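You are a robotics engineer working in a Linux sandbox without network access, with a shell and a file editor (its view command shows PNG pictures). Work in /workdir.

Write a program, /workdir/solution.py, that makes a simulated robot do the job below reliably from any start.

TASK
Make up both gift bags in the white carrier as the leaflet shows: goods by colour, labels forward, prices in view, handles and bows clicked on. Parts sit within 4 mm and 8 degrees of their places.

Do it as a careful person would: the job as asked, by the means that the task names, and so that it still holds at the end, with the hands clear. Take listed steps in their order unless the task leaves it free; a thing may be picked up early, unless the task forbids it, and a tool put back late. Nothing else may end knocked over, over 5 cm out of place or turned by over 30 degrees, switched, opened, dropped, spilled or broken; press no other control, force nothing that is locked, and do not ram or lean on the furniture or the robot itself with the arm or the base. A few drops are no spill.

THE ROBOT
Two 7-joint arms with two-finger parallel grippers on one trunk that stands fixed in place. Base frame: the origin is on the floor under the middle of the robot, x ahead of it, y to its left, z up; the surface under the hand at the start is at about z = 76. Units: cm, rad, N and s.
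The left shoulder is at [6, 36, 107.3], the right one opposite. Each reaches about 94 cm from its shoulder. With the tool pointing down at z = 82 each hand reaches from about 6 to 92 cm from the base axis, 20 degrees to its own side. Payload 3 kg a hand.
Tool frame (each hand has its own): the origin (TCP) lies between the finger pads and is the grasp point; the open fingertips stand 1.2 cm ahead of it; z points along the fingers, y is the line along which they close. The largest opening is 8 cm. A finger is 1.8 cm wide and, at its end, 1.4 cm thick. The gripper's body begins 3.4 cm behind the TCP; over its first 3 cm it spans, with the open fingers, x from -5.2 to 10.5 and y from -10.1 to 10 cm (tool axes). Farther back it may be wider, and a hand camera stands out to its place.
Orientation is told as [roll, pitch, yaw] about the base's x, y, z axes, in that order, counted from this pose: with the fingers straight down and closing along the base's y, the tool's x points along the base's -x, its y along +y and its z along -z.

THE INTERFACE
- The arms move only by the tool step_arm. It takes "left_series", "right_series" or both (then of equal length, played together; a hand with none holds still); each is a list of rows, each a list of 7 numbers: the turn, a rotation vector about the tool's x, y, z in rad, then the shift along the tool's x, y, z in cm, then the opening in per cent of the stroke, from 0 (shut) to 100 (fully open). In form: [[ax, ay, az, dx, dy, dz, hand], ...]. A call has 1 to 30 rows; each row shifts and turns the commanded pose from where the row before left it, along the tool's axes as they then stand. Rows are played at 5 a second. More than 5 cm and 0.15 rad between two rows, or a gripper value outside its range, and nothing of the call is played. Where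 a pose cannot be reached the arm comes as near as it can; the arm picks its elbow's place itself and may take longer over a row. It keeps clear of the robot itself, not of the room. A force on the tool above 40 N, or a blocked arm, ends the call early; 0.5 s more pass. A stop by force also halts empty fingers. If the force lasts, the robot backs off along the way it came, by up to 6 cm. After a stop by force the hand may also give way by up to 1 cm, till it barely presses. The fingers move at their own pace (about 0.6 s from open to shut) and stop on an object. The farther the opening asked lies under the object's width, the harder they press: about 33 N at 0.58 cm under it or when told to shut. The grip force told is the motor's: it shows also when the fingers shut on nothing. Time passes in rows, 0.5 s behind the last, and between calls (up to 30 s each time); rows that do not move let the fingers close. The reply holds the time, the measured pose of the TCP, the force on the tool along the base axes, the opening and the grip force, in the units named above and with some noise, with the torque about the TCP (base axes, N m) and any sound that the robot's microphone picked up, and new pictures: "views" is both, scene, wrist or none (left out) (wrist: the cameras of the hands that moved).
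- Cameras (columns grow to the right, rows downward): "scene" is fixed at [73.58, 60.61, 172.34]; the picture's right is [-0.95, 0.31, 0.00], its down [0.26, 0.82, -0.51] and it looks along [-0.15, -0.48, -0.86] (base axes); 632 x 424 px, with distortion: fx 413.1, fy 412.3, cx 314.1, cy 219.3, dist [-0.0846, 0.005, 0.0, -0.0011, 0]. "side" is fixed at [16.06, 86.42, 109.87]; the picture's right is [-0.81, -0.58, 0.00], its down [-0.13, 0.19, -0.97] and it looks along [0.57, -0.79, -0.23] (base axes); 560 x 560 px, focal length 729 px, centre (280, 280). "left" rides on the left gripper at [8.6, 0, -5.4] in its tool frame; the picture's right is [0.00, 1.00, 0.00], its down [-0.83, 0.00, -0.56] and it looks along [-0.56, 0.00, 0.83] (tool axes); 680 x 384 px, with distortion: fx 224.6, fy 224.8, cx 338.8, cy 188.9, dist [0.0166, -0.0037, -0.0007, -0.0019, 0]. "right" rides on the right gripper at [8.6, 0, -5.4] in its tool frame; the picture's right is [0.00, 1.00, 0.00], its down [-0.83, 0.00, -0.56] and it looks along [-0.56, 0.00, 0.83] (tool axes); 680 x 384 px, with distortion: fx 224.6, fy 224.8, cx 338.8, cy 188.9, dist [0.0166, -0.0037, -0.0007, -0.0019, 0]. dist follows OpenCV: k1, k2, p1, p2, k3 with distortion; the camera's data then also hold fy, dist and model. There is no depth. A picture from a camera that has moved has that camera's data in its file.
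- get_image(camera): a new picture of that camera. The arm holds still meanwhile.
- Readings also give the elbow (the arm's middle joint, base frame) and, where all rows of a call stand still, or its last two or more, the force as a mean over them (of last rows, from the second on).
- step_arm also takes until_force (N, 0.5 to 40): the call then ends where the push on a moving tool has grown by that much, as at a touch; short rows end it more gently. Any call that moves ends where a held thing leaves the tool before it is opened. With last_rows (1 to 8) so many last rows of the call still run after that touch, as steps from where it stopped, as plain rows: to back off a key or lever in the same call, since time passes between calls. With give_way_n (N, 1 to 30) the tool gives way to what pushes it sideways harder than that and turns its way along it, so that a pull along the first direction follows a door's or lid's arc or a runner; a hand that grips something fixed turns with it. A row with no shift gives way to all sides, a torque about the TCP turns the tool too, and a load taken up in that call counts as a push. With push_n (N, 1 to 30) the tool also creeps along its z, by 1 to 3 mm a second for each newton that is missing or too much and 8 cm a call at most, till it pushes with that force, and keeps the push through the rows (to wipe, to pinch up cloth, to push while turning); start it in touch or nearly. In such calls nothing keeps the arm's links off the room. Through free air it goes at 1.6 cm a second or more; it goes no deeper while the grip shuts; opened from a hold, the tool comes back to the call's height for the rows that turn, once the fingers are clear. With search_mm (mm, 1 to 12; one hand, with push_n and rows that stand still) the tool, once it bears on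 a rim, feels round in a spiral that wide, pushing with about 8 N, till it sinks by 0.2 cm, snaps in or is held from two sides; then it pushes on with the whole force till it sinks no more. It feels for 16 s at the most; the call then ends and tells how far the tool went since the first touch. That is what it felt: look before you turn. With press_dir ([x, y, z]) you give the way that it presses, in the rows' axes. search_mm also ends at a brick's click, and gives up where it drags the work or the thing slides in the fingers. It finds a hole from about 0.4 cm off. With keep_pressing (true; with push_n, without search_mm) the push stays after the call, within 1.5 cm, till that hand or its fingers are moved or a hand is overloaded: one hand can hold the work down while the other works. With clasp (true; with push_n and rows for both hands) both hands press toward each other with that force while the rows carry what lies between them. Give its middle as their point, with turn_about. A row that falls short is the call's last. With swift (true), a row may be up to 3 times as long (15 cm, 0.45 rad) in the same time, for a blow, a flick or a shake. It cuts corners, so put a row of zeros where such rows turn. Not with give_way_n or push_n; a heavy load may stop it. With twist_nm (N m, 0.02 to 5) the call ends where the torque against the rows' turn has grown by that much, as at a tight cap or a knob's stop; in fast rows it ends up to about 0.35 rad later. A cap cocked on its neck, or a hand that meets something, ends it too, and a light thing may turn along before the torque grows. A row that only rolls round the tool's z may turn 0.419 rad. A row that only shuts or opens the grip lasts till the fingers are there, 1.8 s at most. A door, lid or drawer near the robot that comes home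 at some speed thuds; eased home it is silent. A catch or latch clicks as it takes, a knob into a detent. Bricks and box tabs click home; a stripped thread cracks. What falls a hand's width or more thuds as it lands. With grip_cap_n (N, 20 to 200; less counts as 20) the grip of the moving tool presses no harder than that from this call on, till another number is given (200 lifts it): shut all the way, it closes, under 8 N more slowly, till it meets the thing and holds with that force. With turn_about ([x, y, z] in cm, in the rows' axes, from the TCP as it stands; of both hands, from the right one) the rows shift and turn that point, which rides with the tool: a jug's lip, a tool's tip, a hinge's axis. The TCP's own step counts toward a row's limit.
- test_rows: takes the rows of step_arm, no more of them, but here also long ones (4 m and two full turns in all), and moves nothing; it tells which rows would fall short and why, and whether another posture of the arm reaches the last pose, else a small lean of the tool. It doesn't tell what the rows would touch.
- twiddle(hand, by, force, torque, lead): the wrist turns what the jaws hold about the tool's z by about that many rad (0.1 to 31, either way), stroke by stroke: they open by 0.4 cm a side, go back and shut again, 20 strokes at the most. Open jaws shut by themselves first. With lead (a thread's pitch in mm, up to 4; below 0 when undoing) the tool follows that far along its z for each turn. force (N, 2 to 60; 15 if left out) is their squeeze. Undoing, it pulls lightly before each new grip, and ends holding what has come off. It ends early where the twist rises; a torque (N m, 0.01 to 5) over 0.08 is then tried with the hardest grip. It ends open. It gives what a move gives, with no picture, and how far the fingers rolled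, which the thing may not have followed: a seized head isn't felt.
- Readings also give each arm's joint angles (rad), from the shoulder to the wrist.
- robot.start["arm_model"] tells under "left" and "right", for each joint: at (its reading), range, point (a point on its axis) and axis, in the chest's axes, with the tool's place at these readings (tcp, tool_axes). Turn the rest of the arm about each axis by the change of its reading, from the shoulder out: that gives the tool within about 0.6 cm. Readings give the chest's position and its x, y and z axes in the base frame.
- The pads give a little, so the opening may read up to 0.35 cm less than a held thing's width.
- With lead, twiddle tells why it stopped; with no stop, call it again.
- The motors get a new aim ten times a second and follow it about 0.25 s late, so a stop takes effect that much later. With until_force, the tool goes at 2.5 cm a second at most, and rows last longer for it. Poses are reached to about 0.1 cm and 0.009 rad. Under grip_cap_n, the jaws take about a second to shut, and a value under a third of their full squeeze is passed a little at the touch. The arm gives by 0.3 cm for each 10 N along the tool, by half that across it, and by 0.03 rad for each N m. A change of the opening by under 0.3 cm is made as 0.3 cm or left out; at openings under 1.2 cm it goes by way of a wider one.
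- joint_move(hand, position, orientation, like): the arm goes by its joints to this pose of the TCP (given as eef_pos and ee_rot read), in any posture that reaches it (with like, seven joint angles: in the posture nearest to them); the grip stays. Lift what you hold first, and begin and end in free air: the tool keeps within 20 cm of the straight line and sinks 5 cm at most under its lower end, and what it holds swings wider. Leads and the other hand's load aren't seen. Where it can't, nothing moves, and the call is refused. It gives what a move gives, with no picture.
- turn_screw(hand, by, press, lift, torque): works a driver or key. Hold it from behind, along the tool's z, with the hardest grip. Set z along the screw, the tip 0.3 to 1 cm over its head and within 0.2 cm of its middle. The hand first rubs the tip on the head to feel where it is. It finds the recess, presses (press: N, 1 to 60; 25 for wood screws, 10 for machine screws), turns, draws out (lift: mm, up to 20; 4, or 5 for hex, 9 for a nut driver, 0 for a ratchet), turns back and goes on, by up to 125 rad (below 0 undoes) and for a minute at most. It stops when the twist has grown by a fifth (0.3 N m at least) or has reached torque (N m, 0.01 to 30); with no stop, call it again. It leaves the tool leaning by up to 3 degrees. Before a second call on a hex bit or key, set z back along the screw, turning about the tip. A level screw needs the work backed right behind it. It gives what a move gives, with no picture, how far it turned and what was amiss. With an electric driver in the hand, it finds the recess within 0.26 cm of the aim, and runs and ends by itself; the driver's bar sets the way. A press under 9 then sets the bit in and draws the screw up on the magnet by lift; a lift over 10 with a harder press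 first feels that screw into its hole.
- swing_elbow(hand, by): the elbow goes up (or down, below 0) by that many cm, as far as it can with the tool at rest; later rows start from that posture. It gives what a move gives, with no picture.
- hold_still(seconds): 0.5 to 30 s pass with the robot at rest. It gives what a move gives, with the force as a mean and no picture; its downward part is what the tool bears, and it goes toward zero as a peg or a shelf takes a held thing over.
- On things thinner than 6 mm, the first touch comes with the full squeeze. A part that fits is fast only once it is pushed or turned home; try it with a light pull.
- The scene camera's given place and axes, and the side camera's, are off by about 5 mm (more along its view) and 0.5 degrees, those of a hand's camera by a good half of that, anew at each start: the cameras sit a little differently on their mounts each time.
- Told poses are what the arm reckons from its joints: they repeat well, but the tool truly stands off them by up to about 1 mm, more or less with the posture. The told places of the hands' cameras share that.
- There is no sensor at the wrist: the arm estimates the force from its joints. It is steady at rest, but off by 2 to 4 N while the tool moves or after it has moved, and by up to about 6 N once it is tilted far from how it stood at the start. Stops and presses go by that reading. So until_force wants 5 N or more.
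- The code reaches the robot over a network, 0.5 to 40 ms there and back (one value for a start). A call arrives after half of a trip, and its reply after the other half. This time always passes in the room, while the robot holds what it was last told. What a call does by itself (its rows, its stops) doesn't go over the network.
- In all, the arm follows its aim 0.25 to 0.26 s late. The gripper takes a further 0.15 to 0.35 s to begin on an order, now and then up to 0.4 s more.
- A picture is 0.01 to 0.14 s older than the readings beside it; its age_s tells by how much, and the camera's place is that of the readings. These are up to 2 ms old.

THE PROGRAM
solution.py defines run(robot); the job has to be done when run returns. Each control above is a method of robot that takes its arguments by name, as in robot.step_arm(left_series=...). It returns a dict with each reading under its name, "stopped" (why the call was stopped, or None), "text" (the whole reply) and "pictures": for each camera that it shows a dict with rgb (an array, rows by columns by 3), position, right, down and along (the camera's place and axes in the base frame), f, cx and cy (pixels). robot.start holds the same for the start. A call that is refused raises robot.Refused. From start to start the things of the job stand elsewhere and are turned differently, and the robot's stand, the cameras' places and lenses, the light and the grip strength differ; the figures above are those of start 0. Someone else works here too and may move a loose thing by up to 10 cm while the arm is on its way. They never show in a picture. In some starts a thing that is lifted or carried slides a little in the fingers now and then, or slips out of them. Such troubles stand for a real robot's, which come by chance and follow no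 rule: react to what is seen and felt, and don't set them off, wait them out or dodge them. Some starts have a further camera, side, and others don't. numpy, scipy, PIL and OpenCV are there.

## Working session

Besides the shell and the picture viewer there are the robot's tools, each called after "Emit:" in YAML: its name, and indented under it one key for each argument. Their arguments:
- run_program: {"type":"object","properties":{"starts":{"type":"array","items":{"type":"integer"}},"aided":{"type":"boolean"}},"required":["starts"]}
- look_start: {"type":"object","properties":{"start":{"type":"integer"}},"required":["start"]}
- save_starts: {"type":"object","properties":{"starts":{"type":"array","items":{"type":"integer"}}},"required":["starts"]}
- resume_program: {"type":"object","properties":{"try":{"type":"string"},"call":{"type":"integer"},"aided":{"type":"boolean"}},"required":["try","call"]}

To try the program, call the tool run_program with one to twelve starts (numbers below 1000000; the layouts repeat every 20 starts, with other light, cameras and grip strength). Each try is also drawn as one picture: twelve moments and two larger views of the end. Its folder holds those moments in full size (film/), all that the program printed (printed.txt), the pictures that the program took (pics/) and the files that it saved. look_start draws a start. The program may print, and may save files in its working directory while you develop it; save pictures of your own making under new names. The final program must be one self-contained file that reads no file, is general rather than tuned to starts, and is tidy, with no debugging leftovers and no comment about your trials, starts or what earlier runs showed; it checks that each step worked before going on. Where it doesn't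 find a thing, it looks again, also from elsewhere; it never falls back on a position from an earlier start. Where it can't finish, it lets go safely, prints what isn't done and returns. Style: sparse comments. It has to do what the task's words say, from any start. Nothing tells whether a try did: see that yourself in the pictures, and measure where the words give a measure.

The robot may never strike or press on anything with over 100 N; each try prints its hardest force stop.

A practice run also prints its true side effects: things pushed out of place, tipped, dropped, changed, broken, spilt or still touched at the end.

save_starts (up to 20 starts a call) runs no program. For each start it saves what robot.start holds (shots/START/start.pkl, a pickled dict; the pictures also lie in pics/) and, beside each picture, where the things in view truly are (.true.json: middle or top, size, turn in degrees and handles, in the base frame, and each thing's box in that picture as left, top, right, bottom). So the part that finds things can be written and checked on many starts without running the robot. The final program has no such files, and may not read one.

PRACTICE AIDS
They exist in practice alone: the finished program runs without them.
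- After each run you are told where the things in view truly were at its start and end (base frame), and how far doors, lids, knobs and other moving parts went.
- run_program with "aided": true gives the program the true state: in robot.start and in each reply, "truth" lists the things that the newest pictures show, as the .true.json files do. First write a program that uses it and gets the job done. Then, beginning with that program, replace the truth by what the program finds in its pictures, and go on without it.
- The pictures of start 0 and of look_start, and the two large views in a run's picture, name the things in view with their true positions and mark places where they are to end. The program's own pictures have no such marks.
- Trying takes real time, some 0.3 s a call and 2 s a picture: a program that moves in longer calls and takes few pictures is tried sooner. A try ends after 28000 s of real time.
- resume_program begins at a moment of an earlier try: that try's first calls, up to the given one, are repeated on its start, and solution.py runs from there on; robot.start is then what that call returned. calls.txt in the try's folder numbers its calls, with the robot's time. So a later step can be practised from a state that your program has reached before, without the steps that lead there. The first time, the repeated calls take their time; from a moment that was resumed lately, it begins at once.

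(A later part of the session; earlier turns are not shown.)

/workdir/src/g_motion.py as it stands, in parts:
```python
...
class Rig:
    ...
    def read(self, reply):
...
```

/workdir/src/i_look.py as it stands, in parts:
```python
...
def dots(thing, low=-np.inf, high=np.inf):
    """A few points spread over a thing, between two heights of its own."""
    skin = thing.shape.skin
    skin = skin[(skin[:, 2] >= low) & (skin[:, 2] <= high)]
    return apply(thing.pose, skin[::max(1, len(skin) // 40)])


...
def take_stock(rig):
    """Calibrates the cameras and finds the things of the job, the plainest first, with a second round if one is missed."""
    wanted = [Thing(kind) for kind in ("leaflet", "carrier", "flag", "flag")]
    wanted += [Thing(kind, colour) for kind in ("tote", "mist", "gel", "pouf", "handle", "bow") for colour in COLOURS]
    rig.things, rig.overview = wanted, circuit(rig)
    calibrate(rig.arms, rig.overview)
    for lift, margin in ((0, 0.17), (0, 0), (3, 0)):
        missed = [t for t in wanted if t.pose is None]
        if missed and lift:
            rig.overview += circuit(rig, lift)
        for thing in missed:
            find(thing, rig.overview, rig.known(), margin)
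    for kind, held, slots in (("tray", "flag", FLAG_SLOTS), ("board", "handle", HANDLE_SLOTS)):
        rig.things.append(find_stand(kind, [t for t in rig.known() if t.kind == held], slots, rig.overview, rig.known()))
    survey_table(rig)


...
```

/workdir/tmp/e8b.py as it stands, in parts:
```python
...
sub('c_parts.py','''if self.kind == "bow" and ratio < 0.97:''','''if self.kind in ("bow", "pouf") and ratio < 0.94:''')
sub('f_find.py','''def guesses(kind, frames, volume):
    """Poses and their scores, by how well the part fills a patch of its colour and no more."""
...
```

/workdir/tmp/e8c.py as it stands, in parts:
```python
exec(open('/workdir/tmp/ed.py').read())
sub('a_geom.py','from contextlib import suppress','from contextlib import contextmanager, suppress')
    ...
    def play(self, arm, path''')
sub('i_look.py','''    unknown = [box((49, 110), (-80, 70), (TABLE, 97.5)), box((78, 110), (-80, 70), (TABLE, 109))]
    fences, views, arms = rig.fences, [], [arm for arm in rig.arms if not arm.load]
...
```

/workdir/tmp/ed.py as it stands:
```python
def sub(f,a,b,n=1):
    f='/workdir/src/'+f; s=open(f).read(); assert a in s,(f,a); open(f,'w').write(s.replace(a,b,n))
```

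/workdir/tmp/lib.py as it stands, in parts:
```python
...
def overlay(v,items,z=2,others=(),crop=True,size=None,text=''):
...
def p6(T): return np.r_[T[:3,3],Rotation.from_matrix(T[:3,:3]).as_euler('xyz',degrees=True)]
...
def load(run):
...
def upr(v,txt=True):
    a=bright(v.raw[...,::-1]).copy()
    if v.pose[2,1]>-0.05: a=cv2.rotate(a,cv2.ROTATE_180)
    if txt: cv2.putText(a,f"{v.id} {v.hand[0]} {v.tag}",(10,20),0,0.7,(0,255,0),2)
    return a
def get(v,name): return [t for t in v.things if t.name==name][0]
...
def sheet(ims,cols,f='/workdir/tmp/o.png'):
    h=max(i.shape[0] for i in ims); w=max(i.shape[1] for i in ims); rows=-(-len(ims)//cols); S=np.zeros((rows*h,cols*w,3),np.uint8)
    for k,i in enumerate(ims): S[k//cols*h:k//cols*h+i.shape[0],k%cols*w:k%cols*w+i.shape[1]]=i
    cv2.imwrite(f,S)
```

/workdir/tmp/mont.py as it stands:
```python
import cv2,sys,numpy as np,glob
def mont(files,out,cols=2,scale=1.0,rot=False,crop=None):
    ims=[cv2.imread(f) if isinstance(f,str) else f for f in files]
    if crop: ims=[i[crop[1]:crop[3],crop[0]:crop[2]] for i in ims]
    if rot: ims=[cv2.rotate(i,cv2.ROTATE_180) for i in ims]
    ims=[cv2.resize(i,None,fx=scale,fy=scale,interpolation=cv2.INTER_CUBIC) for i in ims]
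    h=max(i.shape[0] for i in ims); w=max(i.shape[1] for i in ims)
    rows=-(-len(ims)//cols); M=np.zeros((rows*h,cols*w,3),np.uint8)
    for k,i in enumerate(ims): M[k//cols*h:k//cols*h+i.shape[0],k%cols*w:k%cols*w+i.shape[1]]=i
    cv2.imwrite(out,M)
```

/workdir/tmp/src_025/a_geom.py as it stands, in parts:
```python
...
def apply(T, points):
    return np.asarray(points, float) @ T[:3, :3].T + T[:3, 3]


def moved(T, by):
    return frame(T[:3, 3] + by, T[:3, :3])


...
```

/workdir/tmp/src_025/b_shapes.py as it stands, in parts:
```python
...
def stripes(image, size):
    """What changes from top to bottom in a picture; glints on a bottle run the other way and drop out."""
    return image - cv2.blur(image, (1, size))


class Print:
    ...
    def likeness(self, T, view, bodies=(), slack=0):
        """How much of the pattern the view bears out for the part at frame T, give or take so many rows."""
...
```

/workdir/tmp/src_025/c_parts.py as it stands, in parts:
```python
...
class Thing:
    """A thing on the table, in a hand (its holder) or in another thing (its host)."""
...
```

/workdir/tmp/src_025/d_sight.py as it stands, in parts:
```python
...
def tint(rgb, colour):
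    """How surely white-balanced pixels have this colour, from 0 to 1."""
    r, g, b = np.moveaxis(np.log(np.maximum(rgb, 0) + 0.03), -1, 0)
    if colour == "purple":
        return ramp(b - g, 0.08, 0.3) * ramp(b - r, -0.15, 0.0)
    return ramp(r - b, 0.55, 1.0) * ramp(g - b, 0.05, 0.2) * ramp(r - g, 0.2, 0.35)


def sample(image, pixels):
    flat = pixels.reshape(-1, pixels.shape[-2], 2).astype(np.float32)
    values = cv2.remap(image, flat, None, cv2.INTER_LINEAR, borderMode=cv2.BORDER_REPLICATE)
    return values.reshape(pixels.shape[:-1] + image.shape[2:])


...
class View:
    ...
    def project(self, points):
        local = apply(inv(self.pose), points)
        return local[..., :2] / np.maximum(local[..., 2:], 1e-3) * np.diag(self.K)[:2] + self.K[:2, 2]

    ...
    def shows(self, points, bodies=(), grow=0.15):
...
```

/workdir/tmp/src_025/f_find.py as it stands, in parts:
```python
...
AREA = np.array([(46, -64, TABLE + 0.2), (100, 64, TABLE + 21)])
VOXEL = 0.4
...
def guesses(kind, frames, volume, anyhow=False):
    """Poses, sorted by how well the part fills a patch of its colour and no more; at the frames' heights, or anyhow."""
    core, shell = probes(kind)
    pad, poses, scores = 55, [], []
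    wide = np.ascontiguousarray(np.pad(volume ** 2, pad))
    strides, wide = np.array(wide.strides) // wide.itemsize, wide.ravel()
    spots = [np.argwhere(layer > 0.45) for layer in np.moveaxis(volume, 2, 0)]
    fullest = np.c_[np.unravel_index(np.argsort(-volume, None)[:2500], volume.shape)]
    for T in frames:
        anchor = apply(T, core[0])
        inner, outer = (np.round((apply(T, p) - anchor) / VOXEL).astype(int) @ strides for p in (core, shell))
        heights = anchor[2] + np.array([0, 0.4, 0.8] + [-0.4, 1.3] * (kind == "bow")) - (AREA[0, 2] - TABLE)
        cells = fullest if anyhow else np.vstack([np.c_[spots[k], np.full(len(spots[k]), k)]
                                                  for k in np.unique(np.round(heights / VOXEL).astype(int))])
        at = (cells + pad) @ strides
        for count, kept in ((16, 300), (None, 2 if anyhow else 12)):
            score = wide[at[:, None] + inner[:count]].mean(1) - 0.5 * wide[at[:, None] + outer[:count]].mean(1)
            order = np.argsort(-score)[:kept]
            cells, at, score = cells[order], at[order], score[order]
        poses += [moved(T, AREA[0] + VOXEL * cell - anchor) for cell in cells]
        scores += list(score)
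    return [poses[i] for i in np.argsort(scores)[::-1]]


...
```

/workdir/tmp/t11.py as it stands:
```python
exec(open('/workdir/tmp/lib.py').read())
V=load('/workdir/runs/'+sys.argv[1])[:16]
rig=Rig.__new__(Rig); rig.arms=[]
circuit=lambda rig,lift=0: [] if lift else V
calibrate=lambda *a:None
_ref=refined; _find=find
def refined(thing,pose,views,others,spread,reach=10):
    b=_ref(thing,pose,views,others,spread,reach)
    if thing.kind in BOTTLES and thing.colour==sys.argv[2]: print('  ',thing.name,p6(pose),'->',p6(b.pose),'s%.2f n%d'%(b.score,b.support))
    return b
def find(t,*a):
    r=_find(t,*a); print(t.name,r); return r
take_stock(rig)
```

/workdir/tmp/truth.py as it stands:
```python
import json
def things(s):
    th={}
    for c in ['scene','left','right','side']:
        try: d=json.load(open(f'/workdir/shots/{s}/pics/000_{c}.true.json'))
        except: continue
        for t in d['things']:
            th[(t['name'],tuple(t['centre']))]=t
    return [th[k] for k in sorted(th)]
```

```bash
cd /workdir && cat tmp/surv_?.txt | awk 'NF>2'; cat tmp/surv_?.txt | wc -l; pkill -f surv.py; cat > tmp/edit11.py <<'EOF'
exec(open('/workdir/tmp/ed.py').read())
sub('i_look.py','for lift, margin in ((0, 0.17), (0, 0), (3, 0)):','for lift, margin in ((0, 0.17), (0, 0.16), (0, 0.08), (0, 0), (3, 0)):')
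sub('f_find.py','''        for count, kept in ((16, 300), (None, 2 if anyhow else 12)):
            score = wide[at[:, None] + inner[:count]].mean(1) - 0.5 * wide[at[:, None] + outer[:count]].mean(1)
            order = np.argsort(-score)[:kept]
            cells, at, score = cells[order], at[order], score[order]
        poses += [moved(T, AREA[0] + VOXEL * cell - anchor) for cell in cells]
        scores += list(score)
''','''        for count in (16, None):
            score = wide[at[:, None] + inner[:count]].mean(1) - 0.5 * wide[at[:, None] + outer[:count]].mean(1)
            order = np.argsort(-score)[:300 if anyhow else 1500]
            cells, at, score = cells[order], at[order], score[order]
        peaks = range(2) if anyhow else np.sort(np.unique(cells[:, :2] // 5, axis=0, return_index=True)[1])[:12]
        poses += [moved(T, AREA[0] + VOXEL * cells[i] - anchor) for i in peaks]
        scores += list(score[peaks])
''')
EOF
python tmp/edit11.py; time python tmp/t11.py 025_start169 orange
```

```text
025_start167 52s orange gel e0.1 y1 s0.45
025_start169 57s orange mist e26.1 y91 s0.36
022_start134 50s purple mist e0.2 y17 s0.51
022_start136 82s purple gel e0.2 y-1 s0.45
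021_start120 37s purple gel e0.0 y-2 s0.45
021_start125 44s purple gel e0.1 y-0 s0.44
021_start129 51s orange mist e0.1 y2 s0.43; orange gel e0.1 y3 s0.44
019_start87 70s orange gel e0.1 y1 s0.45
35
leaflet True
carrier True
flag True
flag True
purple tote True
orange tote True
purple mist True
   orange mist [ 70.4 -42.4  76.1   0.    0.  -60. ] -> [ 70.24 -42.63  75.88  -0.34  -0.6  -75.74] s0.29 n459
   orange mist [ 68.   23.6  76.1   0.    0.  165. ] -> [ 67.82  23.45  76.09   0.07  -0.29 140.28] s0.27 n464
   orange mist [ 70.4 -26.8  76.1   0.    0.  150. ] -> [ 70.55 -26.67  75.65  -0.2   -0.28 146.46] s0.22 n418
   orange mist [ 67.9 -42.4  78.2  90.    0.   90. ] -> [ 68.31 -42.42  78.58  92.97 -27.94  87.4 ] s0.23 n308
   orange mist [ 66.9  -46.25  78.2   90.     0.   120.  ] -> [ 66.92 -45.91  77.95  91.1   -4.09 117.28] s0.27 n344
   orange mist [ 72.25  31.9   78.2   90.     0.   -30.  ] -> [ 72.77  32.07  79.8   93.49   9.37 -30.68] s0.26 n396
orange mist False
purple gel True
   orange gel [ 70.4 -43.2  76.8   0.    0.   90. ] -> [ 70.11 -42.77  76.85  -0.39  -0.53 100.9 ] s0.45 n453
   orange gel [ 98.  -62.4  76.8   0.    0.  -75. ] -> [ 96.88 -61.14  77.81   0.07  -0.13 -72.15] s0.11 n159
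   orange gel [ 69.6 -40.   76.8   0.    0.   90. ] -> [ 69.7  -40.11  76.94   0.05   0.17  94.64] s0.18 n179
   orange gel [ 84.88 -39.21  78.2   90.     0.   -75.  ] -> [ 84.77 -38.32  78.59  89.66  32.93 -74.96] s0.19 n220
   orange gel [ 57.8 -42.4  78.2  90.    0.   90. ] -> [ 57.4  -41.55  78.44  89.77 -20.    84.67] s0.15 n124
   orange gel [  82.94  -49.7    78.2    90.      0.   -120.  ] -> [  82.41  -50.8    75.97   78.71   -4.35 -125.27] s0.21 n238
   orange gel [  70.11  -42.77   76.85   -0.53    0.39 -169.1 ] -> [ 71.09 -42.51  76.85  -1.55   3.6  179.91] s0.37 n404
   orange gel [ 70.11 -42.77  76.85  -0.65  -0.1  145.9 ] -> [ 70.54 -42.66  76.81  -1.97   0.38 132.16] s0.45 n470
   orange gel [ 70.54 -42.66  76.81  -1.66  -1.13  87.19] -> [ 70.16 -42.68  76.84  -0.71  -0.88 101.14] s0.46 n462
   orange gel [ 70.16 -42.68  76.84   0.51   1.01 -90.86] -> [ 70.07 -42.91  76.83   0.09   0.17 -87.59] s0.54 n672
orange gel True
purple pouf True
orange pouf True
purple handle True
orange handle False
purple bow True
orange bow False
   orange mist [ 70.4 -26.8  76.1   0.    0.  150. ] -> [ 70.55 -26.67  75.65  -0.2   -0.28 146.46] s0.22 n418
   orange mist [ 62.8 -17.2  76.1   0.    0.  165. ] -> [ 62.53 -17.22  76.15   0.16  -0.02 134.84] s0.39 n721
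   orange mist [ 70.  -24.   76.5   0.    0.  165. ] -> [ 70.18 -24.22  76.17   0.29   0.55 152.37] s0.19 n360
   orange mist [ 71.6 -34.5  78.2  90.    0.  180. ] -> [  71.21  -34.38   78.5    94.72   31.59 -179.78] s0.31 n346
   orange mist [ 70.8 -20.3  78.2  90.    0.    0. ] -> [ 71.41 -19.82  77.63  86.66  16.03  -2.43] s0.21 n184
   orange mist [  71.96  -31.55   79.     90.      0.   -165.  ] -> [  71.5   -31.49   78.93   88.94   -2.07 -167.31] s0.25 n407
orange mist False
orange handle False
orange bow False
   orange mist [ 70.4 -26.8  76.1   0.    0.  150. ] -> [ 70.55 -26.67  75.65  -0.2   -0.28 146.46] s0.22 n418
   orange mist [ 62.8 -17.2  76.1   0.    0.  165. ] -> [ 62.53 -17.22  76.15   0.16  -0.02 134.84] s0.39 n721
   orange mist [ 70.  -24.   76.5   0.    0.  165. ] -> [ 70.18 -24.22  76.17   0.29   0.55 152.37] s0.19 n360
   orange mist [ 71.6 -34.5  78.2  90.    0.  180. ] -> [  71.21  -34.38   78.5    94.72   31.59 -179.78] s0.31 n346
   orange mist [ 70.8 -20.3  78.2  90.    0.    0. ] -> [ 71.41 -19.82  77.63  86.66  16.03  -2.43] s0.21 n184
   orange mist [  71.96  -31.55   79.     90.      0.   -165.  ] -> [  71.5   -31.49   78.93   88.94   -2.07 -167.31] s0.25 n407
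   orange mist [ 62.53 -17.22  76.15  -0.06   0.15  14.84] -> [ 62.49 -17.24  76.13  -0.1    0.24  15.28] s0.47 n803
orange mist True
orange handle True
orange bow True
real	1m11.973s
user	1m15.891s
sys	0m1.481s
```

```bash
cd /workdir && cat > tmp/t12.py <<'EOF'
exec(open('/workdir/tmp/lib.py').read())
V=load('/workdir/runs/025_start169')[:17]; t=get(V[16],'orange mist'); ims=[]
for v in V[:16]:
    if v.shows(dots(t)).mean()>0.2:
        ims.append(overlay(v,[(t.shape,t.pose)],3,size=200,text=str(v.id))); print(v.id, tint(sample(v.rgb,v.project(apply(t.pose,[(0,0,z) for z in (2,5,8,11,13)]))[None])[0],'orange'))
sheet(ims,6)
EOF
python tmp/t12.py; R=(runs/025_start* runs/022_start* runs/021_start* runs/019_start*); (python tmp/surv.py ${R[@]:0:24} > tmp/surv_a.txt 2>&1 &) ; (python tmp/surv.py ${R[@]:24} > tmp/surv_b.txt 2>&1 &)
```

```text
0 [0.83 0.56 0.36 0.94 0.63]
2 [0.55 0.1  0.27 1.   0.  ]
5 [0.11 0.46 0.32 0.   0.43]
6 [0.42 0.47 1.   1.   0.95]
7 [0.49 0.71 0.12 0.63 1.  ]
8 [0.7  1.   1.   1.   0.84]
10 [1.   1.   1.   1.   0.56]
11 [1.   1.   0.6  0.29 0.  ]
12 [0.   0.08 1.   1.   0.86]
13 [0.   0.   0.15 0.   0.  ]
14 [0. 0. 1. 1. 1.]
15 [1.   1.   1.   1.   0.42]
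```

View /workdir/tmp/o.png

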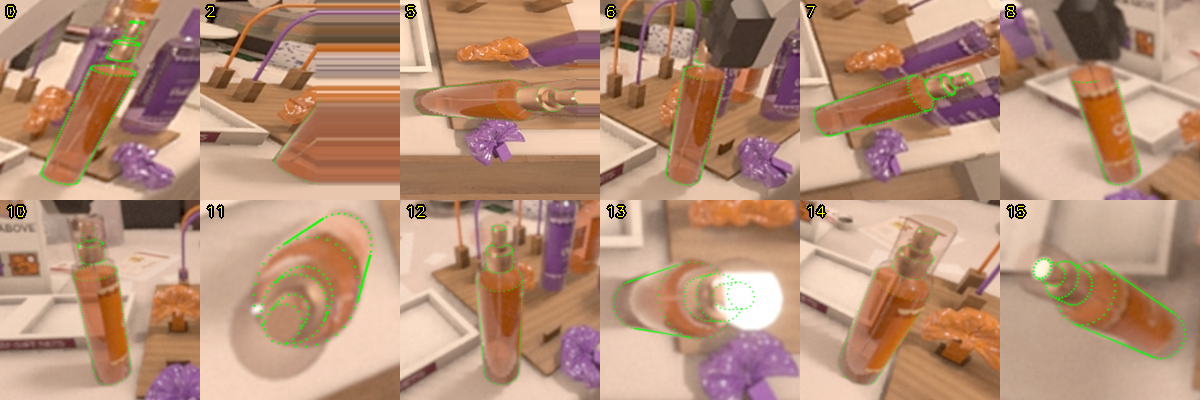

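```bash
cd /workdir && sleep 570; cat tmp/surv_?.txt | awk 'NF>2'; cat tmp/surv_?.txt | wc -l
```

```text
025_start167 51s orange gel e0.1 y2 s0.44
025_start169 67s orange mist e0.2 y2 s0.39
021_start120 43s purple gel e0.0 y-2 s0.45
021_start125 43s purple gel e0.1 y-0 s0.44
021_start129 63s orange mist e0.1 y2 s0.43
21
```

```bash
cd /workdir && sleep 570; cat tmp/surv_?.txt | awk 'NF>2'; cat tmp/surv_?.txt | wc -l
```

```text
025_start167 51s orange gel e0.1 y2 s0.44
025_start169 67s orange mist e0.2 y2 s0.39
022_start134 74s purple mist e0.2 y17 s0.51
022_start136 66s purple gel e0.2 y-1 s0.45
021_start120 43s purple gel e0.0 y-2 s0.45
021_start125 43s purple gel e0.1 y-0 s0.44
021_start129 63s orange mist e0.1 y2 s0.43
39
```

```bash
cd /workdir && for i in $(seq 56); do pgrep -f surv.py >/dev/null || break; sleep 10; done; cat tmp/surv_?.txt | awk 'NF>2'; cat tmp/surv_?.txt | wc -l
```

```text
025_start167 51s orange gel e0.1 y2 s0.44
025_start169 67s orange mist e0.2 y2 s0.39
022_start134 74s purple mist e0.2 y17 s0.51
022_start136 66s purple gel e0.2 y-1 s0.45
022_start139 90s NO flag; NO flag; NO tray
021_start120 43s purple gel e0.0 y-2 s0.45
021_start125 43s purple gel e0.1 y-0 s0.44
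021_start129 63s orange mist e0.1 y2 s0.43
48
```

```bash
cd /workdir && awk '/INSTALL/{exit} /find|view|reach/' runs/022_start139/trace.txt | cut -c1-170 | tr '\n' ';' | sed 's/  */ /g' | cut -c1-2500; echo; for f in runs/0{19,21,22,25}_start*/trace.txt; do awk '/INSTALL/{exit} /find flag/{printf "%s%s ", ($3=="True"?"":"F"), $4}' $f; echo -n "| "; done
```

```text
 #4 view 0 l; #6 view 1 l; #8 view 2 l; #10 view 3 l; #12 view 4 l; #14 view 5 l; #16 view 6 l; #18 view 7 l; #21 view 8 r; #23 view 9 r; #25 view 10 r; #27 view 11 r; #29 view 12 r; #31 view 13 r; #33 view 14 r; #35 view 15 r; find leaflet True s3.72 [78.25 32.03 76.00|-0.1 0.1 -90.5] ; find carrier True s1.95 [68.99 9.07 76.01|0.2 0.1 -90.0] ; find flag True s1.15 [76.03 32.08 76.83|-2.6 0.4 -88.8] ; find flag True s1.06 [70.31 32.02 76.88|-4.1 -0.2 -89.8] ; find purple tote True s0.61 [72.35 47.74 76.81|-0.0 0.1 -89.9] ; find orange tote True s0.54 [57.30 49.11 76.86|-0.0 -0.1 70.3] ; find purple gel True s0.52 [56.55 -32.92 76.88|-1.2 -0.1 -91.0] ; find orange gel True s0.61 [67.25 -33.31 76.79|-0.6 -0.5 -8.5] ; find purple pouf True s0.92 [56.02 32.80 76.76|-0.1 0.1 -89.2] ; find orange pouf True s0.91 [63.68 32.81 76.76|0.1 -0.2 -91.0] ; find purple mist True s0.72 [81.24 -8.84 78.24|90.1 0.0 -176.8] unfaced ; find orange mist True s0.68 [66.64 -25.47 76.90|-0.6 0.0 -123.1] ; find purple handle True s0.66 [74.72 -23.48 76.76|-0.3 0.1 -90.0] ; find orange handle True s0.59 [80.19 -23.50 76.71|-0.4 -0.1 -90.0] ; find purple bow True s0.64 [57.10 -13.69 79.44|111.9 4.6 172.3] ; find orange bow False s0.57 ; find orange bow True s0.57 [65.13 -15.28 77.30|2.2 2.3 -90.9] ;

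s1.59 s1.34 | s2.17 s1.48 | s2.03 s1.40 | s1.82 s1.65 | s1.92 s1.46 | s1.65 s1.44 | s2.02 s1.55 | s1.83 s1.61 | s2.19 s1.56 | s2.53 s1.73 | s1.99 s1.66 | s2.22 s1.71 | s2.07 s1.51 | s2.28 s1.70 | s2.24 s1.45 | s2.07 s1.80 | s1.61 s1.32 | s1.78 s1.71 | s1.49 s1.34 | s2.01 s1.72 | s2.05 s1.71 | s2.13 s1.63 | s1.92 s1.48 | s1.97 s1.58 | s2.47 s2.06 | s1.96 s1.64 | s2.26 s1.66 | s1.32 s1.30 | s1.87 s1.28 | s2.23 s1.93 | s2.37 s2.13 | s1.15 s1.06 | s1.74 s1.75 | s2.12 s1.80 | s2.35 s1.79 | s1.37 s1.32 | s2.34 s1.65 | s2.29 s1.64 | s1.89 s1.26 | s1.93 s1.72 | s2.06 s1.57 | s1.51 s1.58 | s1.50 s1.50 | s2.09 s1.66 | s1.56 s1.34 | s1.95 s1.42 | s2.01 s1.44 | s2.05 s1.78 | 
```

```bash
cd /workdir && cat > tmp/t12.py <<'EOF'
exec(open('/workdir/tmp/lib.py').read())
V=load('/workdir/runs/022_start139')[:17]; known=[t for t in V[16].things if t.kind in('leaflet','carrier')]
_ref=refined
def refined(thing,pose,views,others,spread,reach=10):
    b=_ref(thing,pose,views,others,spread,reach)
    print('  ',thing.name,p6(pose),'->',p6(b.pose),'s%.2f n%d'%(b.score,b.support), '%.2f'%(sum(thing.prints[0].likeness(b.pose,v) for v in views)/np.linalg.norm(stripes(thing.prints[0].image, 11))))
    return b
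_d=distinct
def distinct(p,m,c,*a): return _d(p,m,12,*a)
t=Thing('flag'); print(find(t,V[:16],known))
sheet([cv2.resize(upr(v),None,fx=.7,fy=.7) for v in V[:8]],3)
EOF
python tmp/t12.py
```

```text
   flag [  42.5   -30.33   76.8     0.      0.   -114.  ] -> [  42.36  -30.56   76.99   -0.75   -0.18 -116.75] s0.34 n291 0.00
   flag [  57.23  -28.69   76.8     0.      0.   -114.  ] -> [  56.72  -28.44   76.91   -1.89   -0.38 -120.03] s0.42 n443 0.01
   flag [ 63.  -11.   76.8   0.    0.  -90. ] -> [ 62.92 -10.87  76.76  -2.5    0.39 -81.09] s0.42 n457 0.00
   flag [ 76.5  32.   76.8   0.    0.  -90. ] -> [ 76.01  32.08  76.83  -2.69   0.39 -88.78] s0.84 n1106 1.16
   flag [ 71.   32.   76.8   0.    0.  -90. ] -> [ 70.32  32.01  76.88  -4.01  -0.2  -89.73] s0.86 n1057 1.06
   flag [ 59.6   -5.85  76.8    0.     0.   -66.  ] -> [ 59.    -6.16  76.88  -3.57   1.51 -61.17] s0.33 n331 0.00
   flag [ 81.   15.   76.8   0.    0.  -90. ] -> [ 81.   15.   76.8   0.    0.  -90. ] s0.00 n0 0.15
   flag [ 80.68  22.69  76.8    0.     0.   -78.  ] -> [ 80.87  22.91  75.97   6.57  -0.44 -95.06] s0.68 n241 0.04
   flag [ 80.   28.6  76.8   0.    0.  -90. ] -> [ 79.26  29.23  76.42  -8.4   -0.72 -99.7 ] s0.83 n163 0.07
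   flag [ 81.   20.2  76.8   0.    0.  -90. ] -> [ 81.   20.2  76.8   0.    0.  -90. ] s0.00 n0 0.10
   flag [ 71.5  47.2  76.8   0.    0.  -90. ] -> [ 72.71  47.61  76.65   6.7    0.03 -87.93] s0.54 n591 0.08
   flag [ 57.5  12.8  76.8   0.    0.  -90. ] -> [ 58.18  12.73  76.84   4.7   -0.1  -87.96] s0.21 n249 0.04
True
```

View /workdir/tmp/o.png

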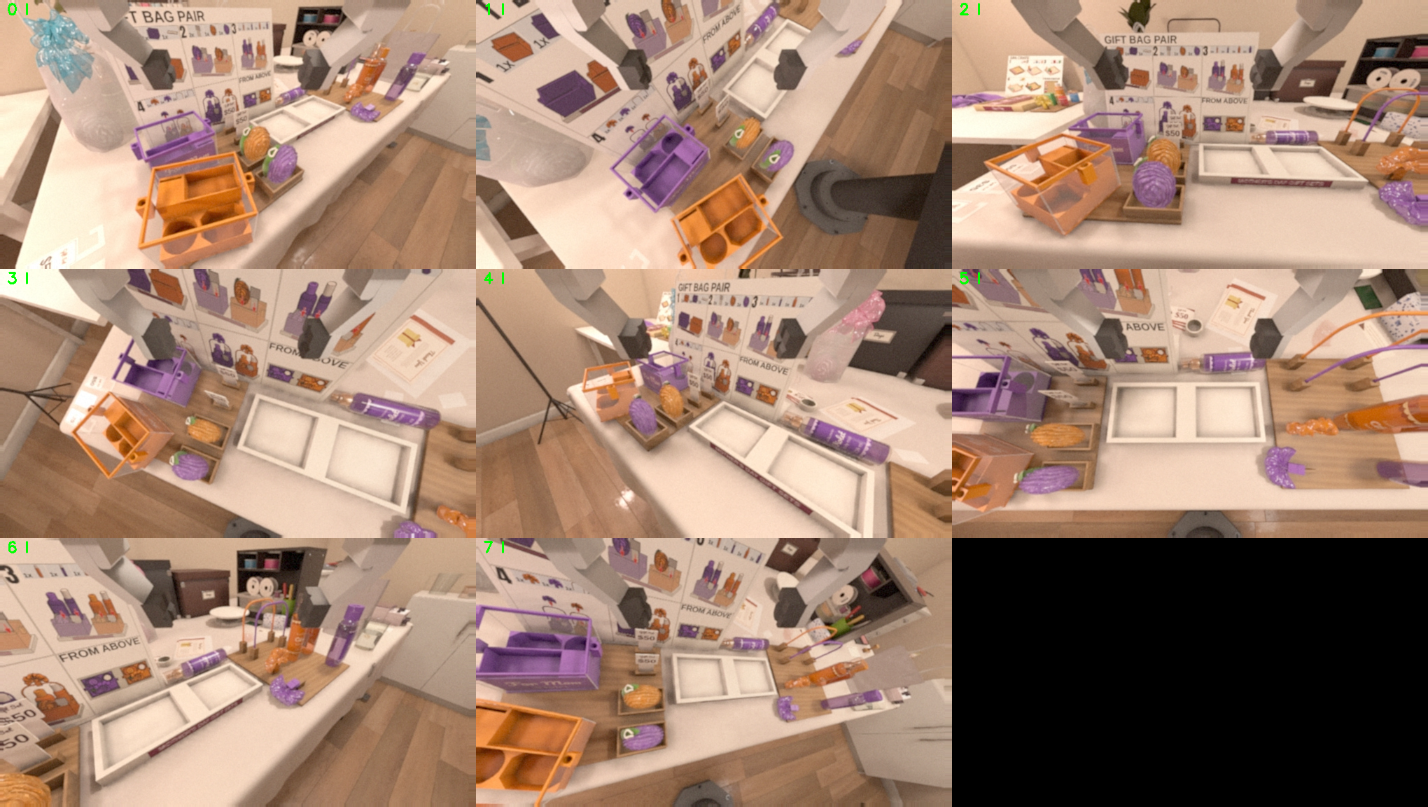

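```bash
cd /workdir && grep -n "distinct(" src/*.py && sed -n 1,400p src/f_find.py
```

```text
src/f_find.py:59:    beliefs = [refined(thing, T, views, others, spread) for T in distinct(poses, (0, 0, 0), 3, 2.5)]
src/f_find.py:143:def distinct(poses, middle, count, far, wide=180):
src/f_find.py:158:    for T in distinct(guesses(kind, turns, volume, True), core[0], 30, 1.5, 20):
src/f_find.py:174:    odd = distinct(tumbled(thing.kind, volume), middle, 6, 1.5, 15) if fallen else []
src/f_find.py:177:    best = max(refine(odd + [T for poses in families for T in distinct(poses, middle, *firsts)]),
src/f_find.py:181:        best = max([best] + refine(distinct(near[0], middle, 2, 9, 25) + distinct(near[1], middle, 12, 9, 25)), key=lambda b: b.score)


# ---------------------------------------------------------------- finding things anywhere on the table

AREA = np.array([(46, -64, TABLE + 0.2), (100, 64, TABLE + 21)])
VOXEL = 0.4
UPRIGHT, TUMBLED = (1, 1, 0.4, 0.3, 0.3, 10), (1, 1, 0.6, 10, 10, 10)


def on_plane(view, image, origin, across, down, size):
    """The picture laid out on a grid of points, with zero for those that the camera can't see."""
    H = view.K @ inv(view.pose)[:3] @ np.array([(*across, 0), (*down, 0), (*origin, 1)]).T
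    laid = cv2.warpPerspective(image, H, size, flags=cv2.INTER_LINEAR | cv2.WARP_INVERSE_MAP)
    if H[2, 2] + min(0, H[2, 0] * size[0]) + min(0, H[2, 1] * size[1]) < 0:
        laid[H[2, 0] * np.arange(size[0]) + H[2, 1] * np.arange(size[1])[:, None] + H[2, 2] < 0] = 0
    return laid


def best_views(thing, pose, views, count=8):
    """The views that show most of a thing."""
    points = apply(pose, thing.shape.corners[::max(1, len(thing.shape.corners) // 12)])
    worth = np.array([v.shows(points).mean() / apart(v.pose, frame(points.mean(0)))[0] for v in views])
    return [views[i] for i in np.argsort(-worth)[:count] if worth[i] > 0]


def refined(thing, pose, views, others, spread, reach=10):
    """The belief that a guessed pose leads to."""
    trial = Thing(thing.kind, thing.colour, pose)
    belief = Belief(trial, frame(trial.middle), spread)
    near = [t for t in others if np.linalg.norm(t.middle - trial.middle) < t.shape.radius + 22]
    views = best_views(thing, pose, views)
    if views:
        fit([belief], views, near, reach)
    return belief


def find_printed(thing, views, others):
    """The most likely belief about an upright thing whose flat print faces the robot."""
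    level, yaws, step = {"leaflet": (TABLE, range(-18, 19, 6), 1.5), "carrier": (TABLE, range(-19, 20, 2), 0.5),
                         "flag": (TABLE + 0.8, range(-24, 25, 12), 0.5)}[thing.kind]
    own = thing.prints[0]
    small = cv2.resize(own.image, None, fx=0.5, fy=0.5, interpolation=cv2.INTER_AREA)
    m, span = own.MARGIN, int(62 / own.step / 2)
    corner = own.points[m:m + 2, m:m + 2].mean((0, 1))
    across, down = 2 * (own.points[m, m + 1] - own.points[m, m]), 2 * (own.points[m + 1, m] - own.points[m, m])
    size = small.shape[1] + 2 * span, small.shape[0] + 2
    frames = [upright(x, 0, level, yaw - 90) for yaw in yaws for x in np.arange(50, 98, step)]
    scores = np.zeros((len(frames), 2 * span + 1))
    for view in views:
        image = cv2.GaussianBlur(view.pale, (0, 0), 1)
        for score, T in zip(scores, frames):
            if apply(inv(T), view.pose[:3, 3])[1] < corner[1] - 4:
                laid = on_plane(view, image, apply(T, corner - span * across - down), T[:3, :3] @ across, T[:3, :3] @ down, size)
                score += np.maximum(cv2.matchTemplate(laid, small, cv2.TM_CCOEFF_NORMED).max(0), 0) ** 4
    best = zip(*np.unravel_index(np.argsort(-scores, None)[:2000], scores.shape))
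    poses = [frames[i] @ frame((j - span) * across) for i, j in best]
    poses = [T for T in poses if all(apart(T, t.pose)[0] > 2.5 for t in others if t.kind == thing.kind)]
    spread = (1, 1, 0.1, 0.3, 3 if thing.kind == "flag" else 0.3, 6)
    beliefs = [refined(thing, T, views, others, spread) for T in distinct(poses, (0, 0, 0), 3, 2.5)]
    for belief in beliefs:
        belief.score = sum(own.likeness(belief.pose, v) for v in views) / np.linalg.norm(stripes(own.image, 11))
    return max(beliefs, key=lambda b: b.score, default=None)


def covered(view, bodies):
    mask = np.zeros(view.size[::-1], np.uint8)
    mask[-26:] = 1
    for shape, T in bodies:
        for solid in shape.solids:
            corners = apply(T, solid.corners)
            if solid.look != CLEAR and apply(inv(view.pose), corners)[:, 2].min() > 0.5:
                cv2.fillConvexPoly(mask, cv2.convexHull(view.project(corners).round().astype(np.int32)), 1)
    return cv2.dilate(mask, np.ones((5, 5)))


def occupancy(colour, views, others):
    """For each voxel over the table that no other thing fills, the share of the views in which it has this colour."""
    nx, ny, nz = ((AREA[1] - AREA[0]) / VOXEL).astype(int)
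    sums = np.zeros((nz, nx, ny, 2), np.float32)
    for view in views:
        rgb = view.rgb
        own, rival = (cv2.dilate(tint(rgb, c), np.ones((2, 2))) for c in sorted(COLOURS, key=colour.__ne__))
        free = 1 - covered(view, [*view.screens, *((t.shape, t.pose) for t in others if t.colour)])
        image = np.dstack([own * free, (1 - 0.7 * rival) * free]).astype(np.float32)
        for k in range(nz):
            sums[k] += on_plane(view, image, AREA[0] + k * VOXEL * EZ, VOXEL * EY, VOXEL * EX, (ny, nx))
    volume = np.moveaxis(sums[..., 0] / (sums[..., 1] + 0.6), 0, -1)
    cells = np.argwhere(volume > 0.15)
    for other in others:
        local = apply(inv(other.pose), AREA[0] + VOXEL * cells)
        near = np.nonzero(((local > other.shape.low - 0.4) & (local < other.shape.high + 0.4)).all(1))[0]
        volume[tuple(cells[near[other.shape.gap(local[near]) < (0.3 if other.colour else 0)]].T)] = 0
    return volume


@lru_cache(None)
def rests(kind):
    """The ways a part can stand, and those it can lie: its frames on a support."""
    lying = {"tote": [], "bow": [turn(EY, roll) @ turn(EX, tilt) @ turn(EZ, face) for roll in (-20, 0, 20)
                                 for tilt in (60, 82, 104) for face in (0, 180)]}.get(kind, [turn(EX, 90)])
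    yaws = range(0, 360, {"tote": 6, "handle": 6}.get(kind, 15))
    return [[turn(EZ, yaw) @ shift(0, 0, -apply(tilt, SHAPES[kind].corners)[:, 2].min()) @ tilt for tilt in tilts for yaw in yaws]
            for tilts in ([np.eye(4)], lying) if tilts]


@lru_cache(None)
def probes(kind):
    """Points that must have the part's colour, the first being its anchor, and points round it that should not."""
    shape, random = SHAPES[kind], np.random.default_rng(0)
    tinted = Shape([s for s in shape.solids if s.look == TINT])
    anchor, lowest = {"handle": ((0, 0, 16.1), 4), "tote": ((0, -5.2, 9.1), 8),
                      "gel": ((0, 0, 15.4), 10.5)}.get(kind, ((0, 0, 4.5), -1))
    points = random.uniform((*shape.low[:2] - 2, lowest), shape.high + 2, (30000, 3))
    gap = tinted.gap(points)
    return np.vstack([anchor, points[(gap > -0.4) & (gap < -0.05)][:120]]), points[(gap > 0.4) & (gap < 1)][:120]


def guesses(kind, frames, volume, anyhow=False):
    """Poses, sorted by how well the part fills a patch of its colour and no more; at the frames' heights, or anyhow."""
    core, shell = probes(kind)
    pad, poses, scores = 55, [], []
    wide = np.ascontiguousarray(np.pad(volume ** 2, pad))
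    strides, wide = np.array(wide.strides) // wide.itemsize, wide.ravel()
    spots = [np.argwhere(layer > 0.45) for layer in np.moveaxis(volume, 2, 0)]
    fullest = np.c_[np.unravel_index(np.argsort(-volume, None)[:2500], volume.shape)]
    for T in frames:
        anchor = apply(T, core[0])
        inner, outer = (np.round((apply(T, p) - anchor) / VOXEL).astype(int) @ strides for p in (core, shell))
        heights = anchor[2] + np.array([0, 0.4, 0.8] + [-0.4, 1.3] * (kind == "bow")) - (AREA[0, 2] - TABLE)
        cells = fullest if anyhow else np.vstack([np.c_[spots[k], np.full(len(spots[k]), k)]
                                                  for k in np.unique(np.round(heights / VOXEL).astype(int))])
        at = (cells + pad) @ strides
        for count in (16, None):
            score = wide[at[:, None] + inner[:count]].mean(1) - 0.5 * wide[at[:, None] + outer[:count]].mean(1)
            order = np.argsort(-score)[:300 if anyhow else 1500]
            cells, at, score = cells[order], at[order], score[order]
        peaks = range(2) if anyhow else np.sort(np.unique(cells[:, :2] // 5, axis=0, return_index=True)[1])[:12]
        poses += [moved(T, AREA[0] + VOXEL * cells[i] - anchor) for i in peaks]
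        scores += list(score[peaks])
    return [poses[i] for i in np.argsort(scores)[::-1]]


def distinct(poses, middle, count, far, wide=180):
    """The first poses that differ from each other by a distance or an angle."""
    poses, kept = np.array(poses).reshape(-1, 4, 4), []
    while len(poses) and len(kept) < count:
        kept.append(poses[0])
        away = np.linalg.norm((poses - poses[0]) @ np.r_[middle, 1], axis=1)
        poses = poses[(away > far) | (np.einsum("nij,ij->n", poses[:, :3, :3], poses[0, :3, :3]) < 1 + 2 * np.cos(np.radians(wide)))]
    return kept


def tumbled(kind, volume):
    """Likely poses of a part that has fallen and may lean on anything, the best first."""
    (core, shell), random, found = probes(kind), np.random.default_rng(0), []
    turns = [frame((0, 0, 0), R) for R in Rotation.random(3000, random_state=0).as_matrix()]
    points, weights = np.vstack([core, shell]) - core[0], np.r_[[1 / len(core)] * len(core), [-0.5 / len(shell)] * len(shell)]
    for T in distinct(guesses(kind, turns, volume, True), core[0], 30, 1.5, 20):
        R, place = T[:3, :3], apply(T, core[0])
        for size in (1, 0.8, 0.6, 0.45, 0.3, 0.2):
            steps = np.vstack([np.zeros(6), random.normal(size=(120, 6)) * size])
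            Rs, places = Rotation.from_rotvec(0.12 * steps[:, 3:]).as_matrix() @ R, place + 0.3 * steps[:, :3]
            cells = (Rs @ points.T + places[..., None] - AREA[0][:, None]) / VOXEL
            scores = map_coordinates(volume, cells.swapaxes(0, 1), order=1) ** 2 @ weights
            R, place = Rs[scores.argmax()], places[scores.argmax()]
        found.append((scores.max(), frame(place - R @ core[0], R)))
    return [T for _, T in sorted(found, key=lambda f: -f[0]) if apply(T, SHAPES[kind].corners)[:, 2].min() > TABLE - 1.2]


def find_tinted(thing, views, others, fallen):
    """The most likely belief about a coloured part, wherever it stands or lies."""
    volume, middle = occupancy(thing.colour, views, others), thing.shape.middle
    families = [guesses(thing.kind, frames, volume) for frames in rests(thing.kind)]
    odd = distinct(tumbled(thing.kind, volume), middle, 6, 1.5, 15) if fallen else []
    refine = lambda poses: [refined(thing, T, views, others, spread_for(thing, T)) for T in poses]
    firsts = (8, 1.5, 15) if thing.kind == "tote" else (3, 2.5)
    best = max(refine(odd + [T for poses in families for T in distinct(poses, middle, *firsts)]),
               key=lambda b: (b.support > 40, b.score + 0.2 * (standing(b.pose) and thing.kind != "bow")), default=None)
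    if best and thing.kind == "bow":
        near = [[T for T in poses if np.linalg.norm(apply(T - best.pose, middle)) < 2] for poses in families]
        best = max([best] + refine(distinct(near[0], middle, 2, 9, 25) + distinct(near[1], middle, 12, 9, 25)), key=lambda b: b.score)
    for angle in {"bow": (180, 180), "tote": (180,), "gel": (90, 45, -45)}.get(thing.kind, ()) if best else ():
        best = max([best] + refine([best.pose @ turn(EZ, angle)]), key=lambda b: b.score)
    return best


def standing(pose):
    return pose[2, 2] > 0.98


def spread_for(thing, pose):
    return UPRIGHT if standing(pose) and thing.kind != "bow" else TUMBLED


def greenness(rgb):
    r, g, b = np.moveaxis(np.log(np.maximum(rgb, 0) + 0.03), -1, 0)
    return ramp(g - r, 0.03, 0.15) * ramp(g - b, 0.1, 0.3)


def face_evidence(thing, pose, views, bodies):
    """How well the views bear out which way a part faces."""
    if thing.kind == "pouf":
        leaf = apply(pose, LEAF)
        return sum(greenness(sample(v.rgb, v.project(leaf)[None])[0]) @ v.shows(leaf, bodies) for v in views) / 2
    return sum(p.likeness(pose, v, bodies, 4) for v in views for p in thing.prints)


def orient(thing, views, others):
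    """Turns a bottle or pouf about its own axis to where its label or leaf shows, if it does."""
    views, bodies = best_views(thing, thing.pose, views, 6), [(t.shape, t.pose) for t in others if t.colour]
    if thing.kind == "pouf":
        turns = [turn(EZ, a) @ shift(0, 0, 4.5) @ turn(EY, b) @ shift(0, 0, -4.5) for a in (0, 180)
                 for b in ((0,) if standing(thing.pose) else (0, 180))]
    else:
        turns = [turn(EZ, a) for a in range(0, 360, 6)]
    evidence = np.array([face_evidence(thing, thing.pose @ T, views, bodies) for T in turns])
    thing.faced = evidence.max() > 2
    if thing.faced:
        thing.put(thing.pose @ turns[evidence.argmax()])


SURE = {"leaflet": 0.8, "carrier": 0.6, "flag": 0.4, "tote": 0.35, "gel": 0.27, "mist": 0.3, "pouf": 0.62, "handle": 0.4, "bow": 0.42}


def find(thing, views, others, margin=0.0, fallen=False):
    """Searches the whole table for a thing; tells whether it was found."""
    belief = find_tinted(thing, views, others, fallen) if thing.colour else find_printed(thing, views, others)
    if belief is None or belief.score < SURE[thing.kind] + margin or belief.support < 40:
        return False
    thing.put(belief.pose)
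    thing.adrift = False
    if thing.kind == "mist" and not standing(thing.pose):
        thing.put(thing.pose @ turn(EZ, heading(thing.pose[2, :2]) - 90))
        thing.faced = False
    elif thing.kind in ("gel", "mist", "pouf"):
        orient(thing, views, others)
        thing.put(refined(thing, thing.pose, views, others, spread_for(thing, thing.pose), 6).pose)
    if standing(thing.pose) and thing.pose[0, 1] * {"handle": 1, "mist": -(not thing.faced)}.get(thing.kind, 0) < 0:
        thing.put(thing.pose @ turn(EZ, 180))
    return True


def find_stand(kind, held, slots, views, others):
    """The board that things stand in, from where they are and where its slots lie."""
    stand = Thing(kind)
    poses = [upright(*t.pose[:2, 3], TABLE, heading(t.pose[:3, 0])) @ inv(slot) for t in held for slot in slots]
    best = max((refined(stand, T, views, others, (1, 1, 0.1, 0.3, 0.3, 4), 12) for T in poses), key=lambda b: b.score, default=None)
    stand.pose = best.pose if best and best.score > 0.5 else None
    return stand


def colours_shown(leaflet, views):
    """The colours of the left and the right bag in the leaflet's first panel."""
    patch = [[(u + du, 0, 20 + dv) for du in (-1, 0, 1) for dv in (-1, 0, 1)] for u in (-16.5, -10.7)]
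    points = apply(leaflet.pose @ turn(EX, -14), patch).reshape(-1, 3)
    lead = 0
    for view in views:
        rgb = sample(view.rgb, view.project(points)[None])[0]
        lead += ((tint(rgb, COLOURS[0]) - tint(rgb, COLOURS[1])) * view.shows(points)) @ np.repeat((1, -1), 9)
    return COLOURS if lead >= 0 else COLOURS[::-1]
```

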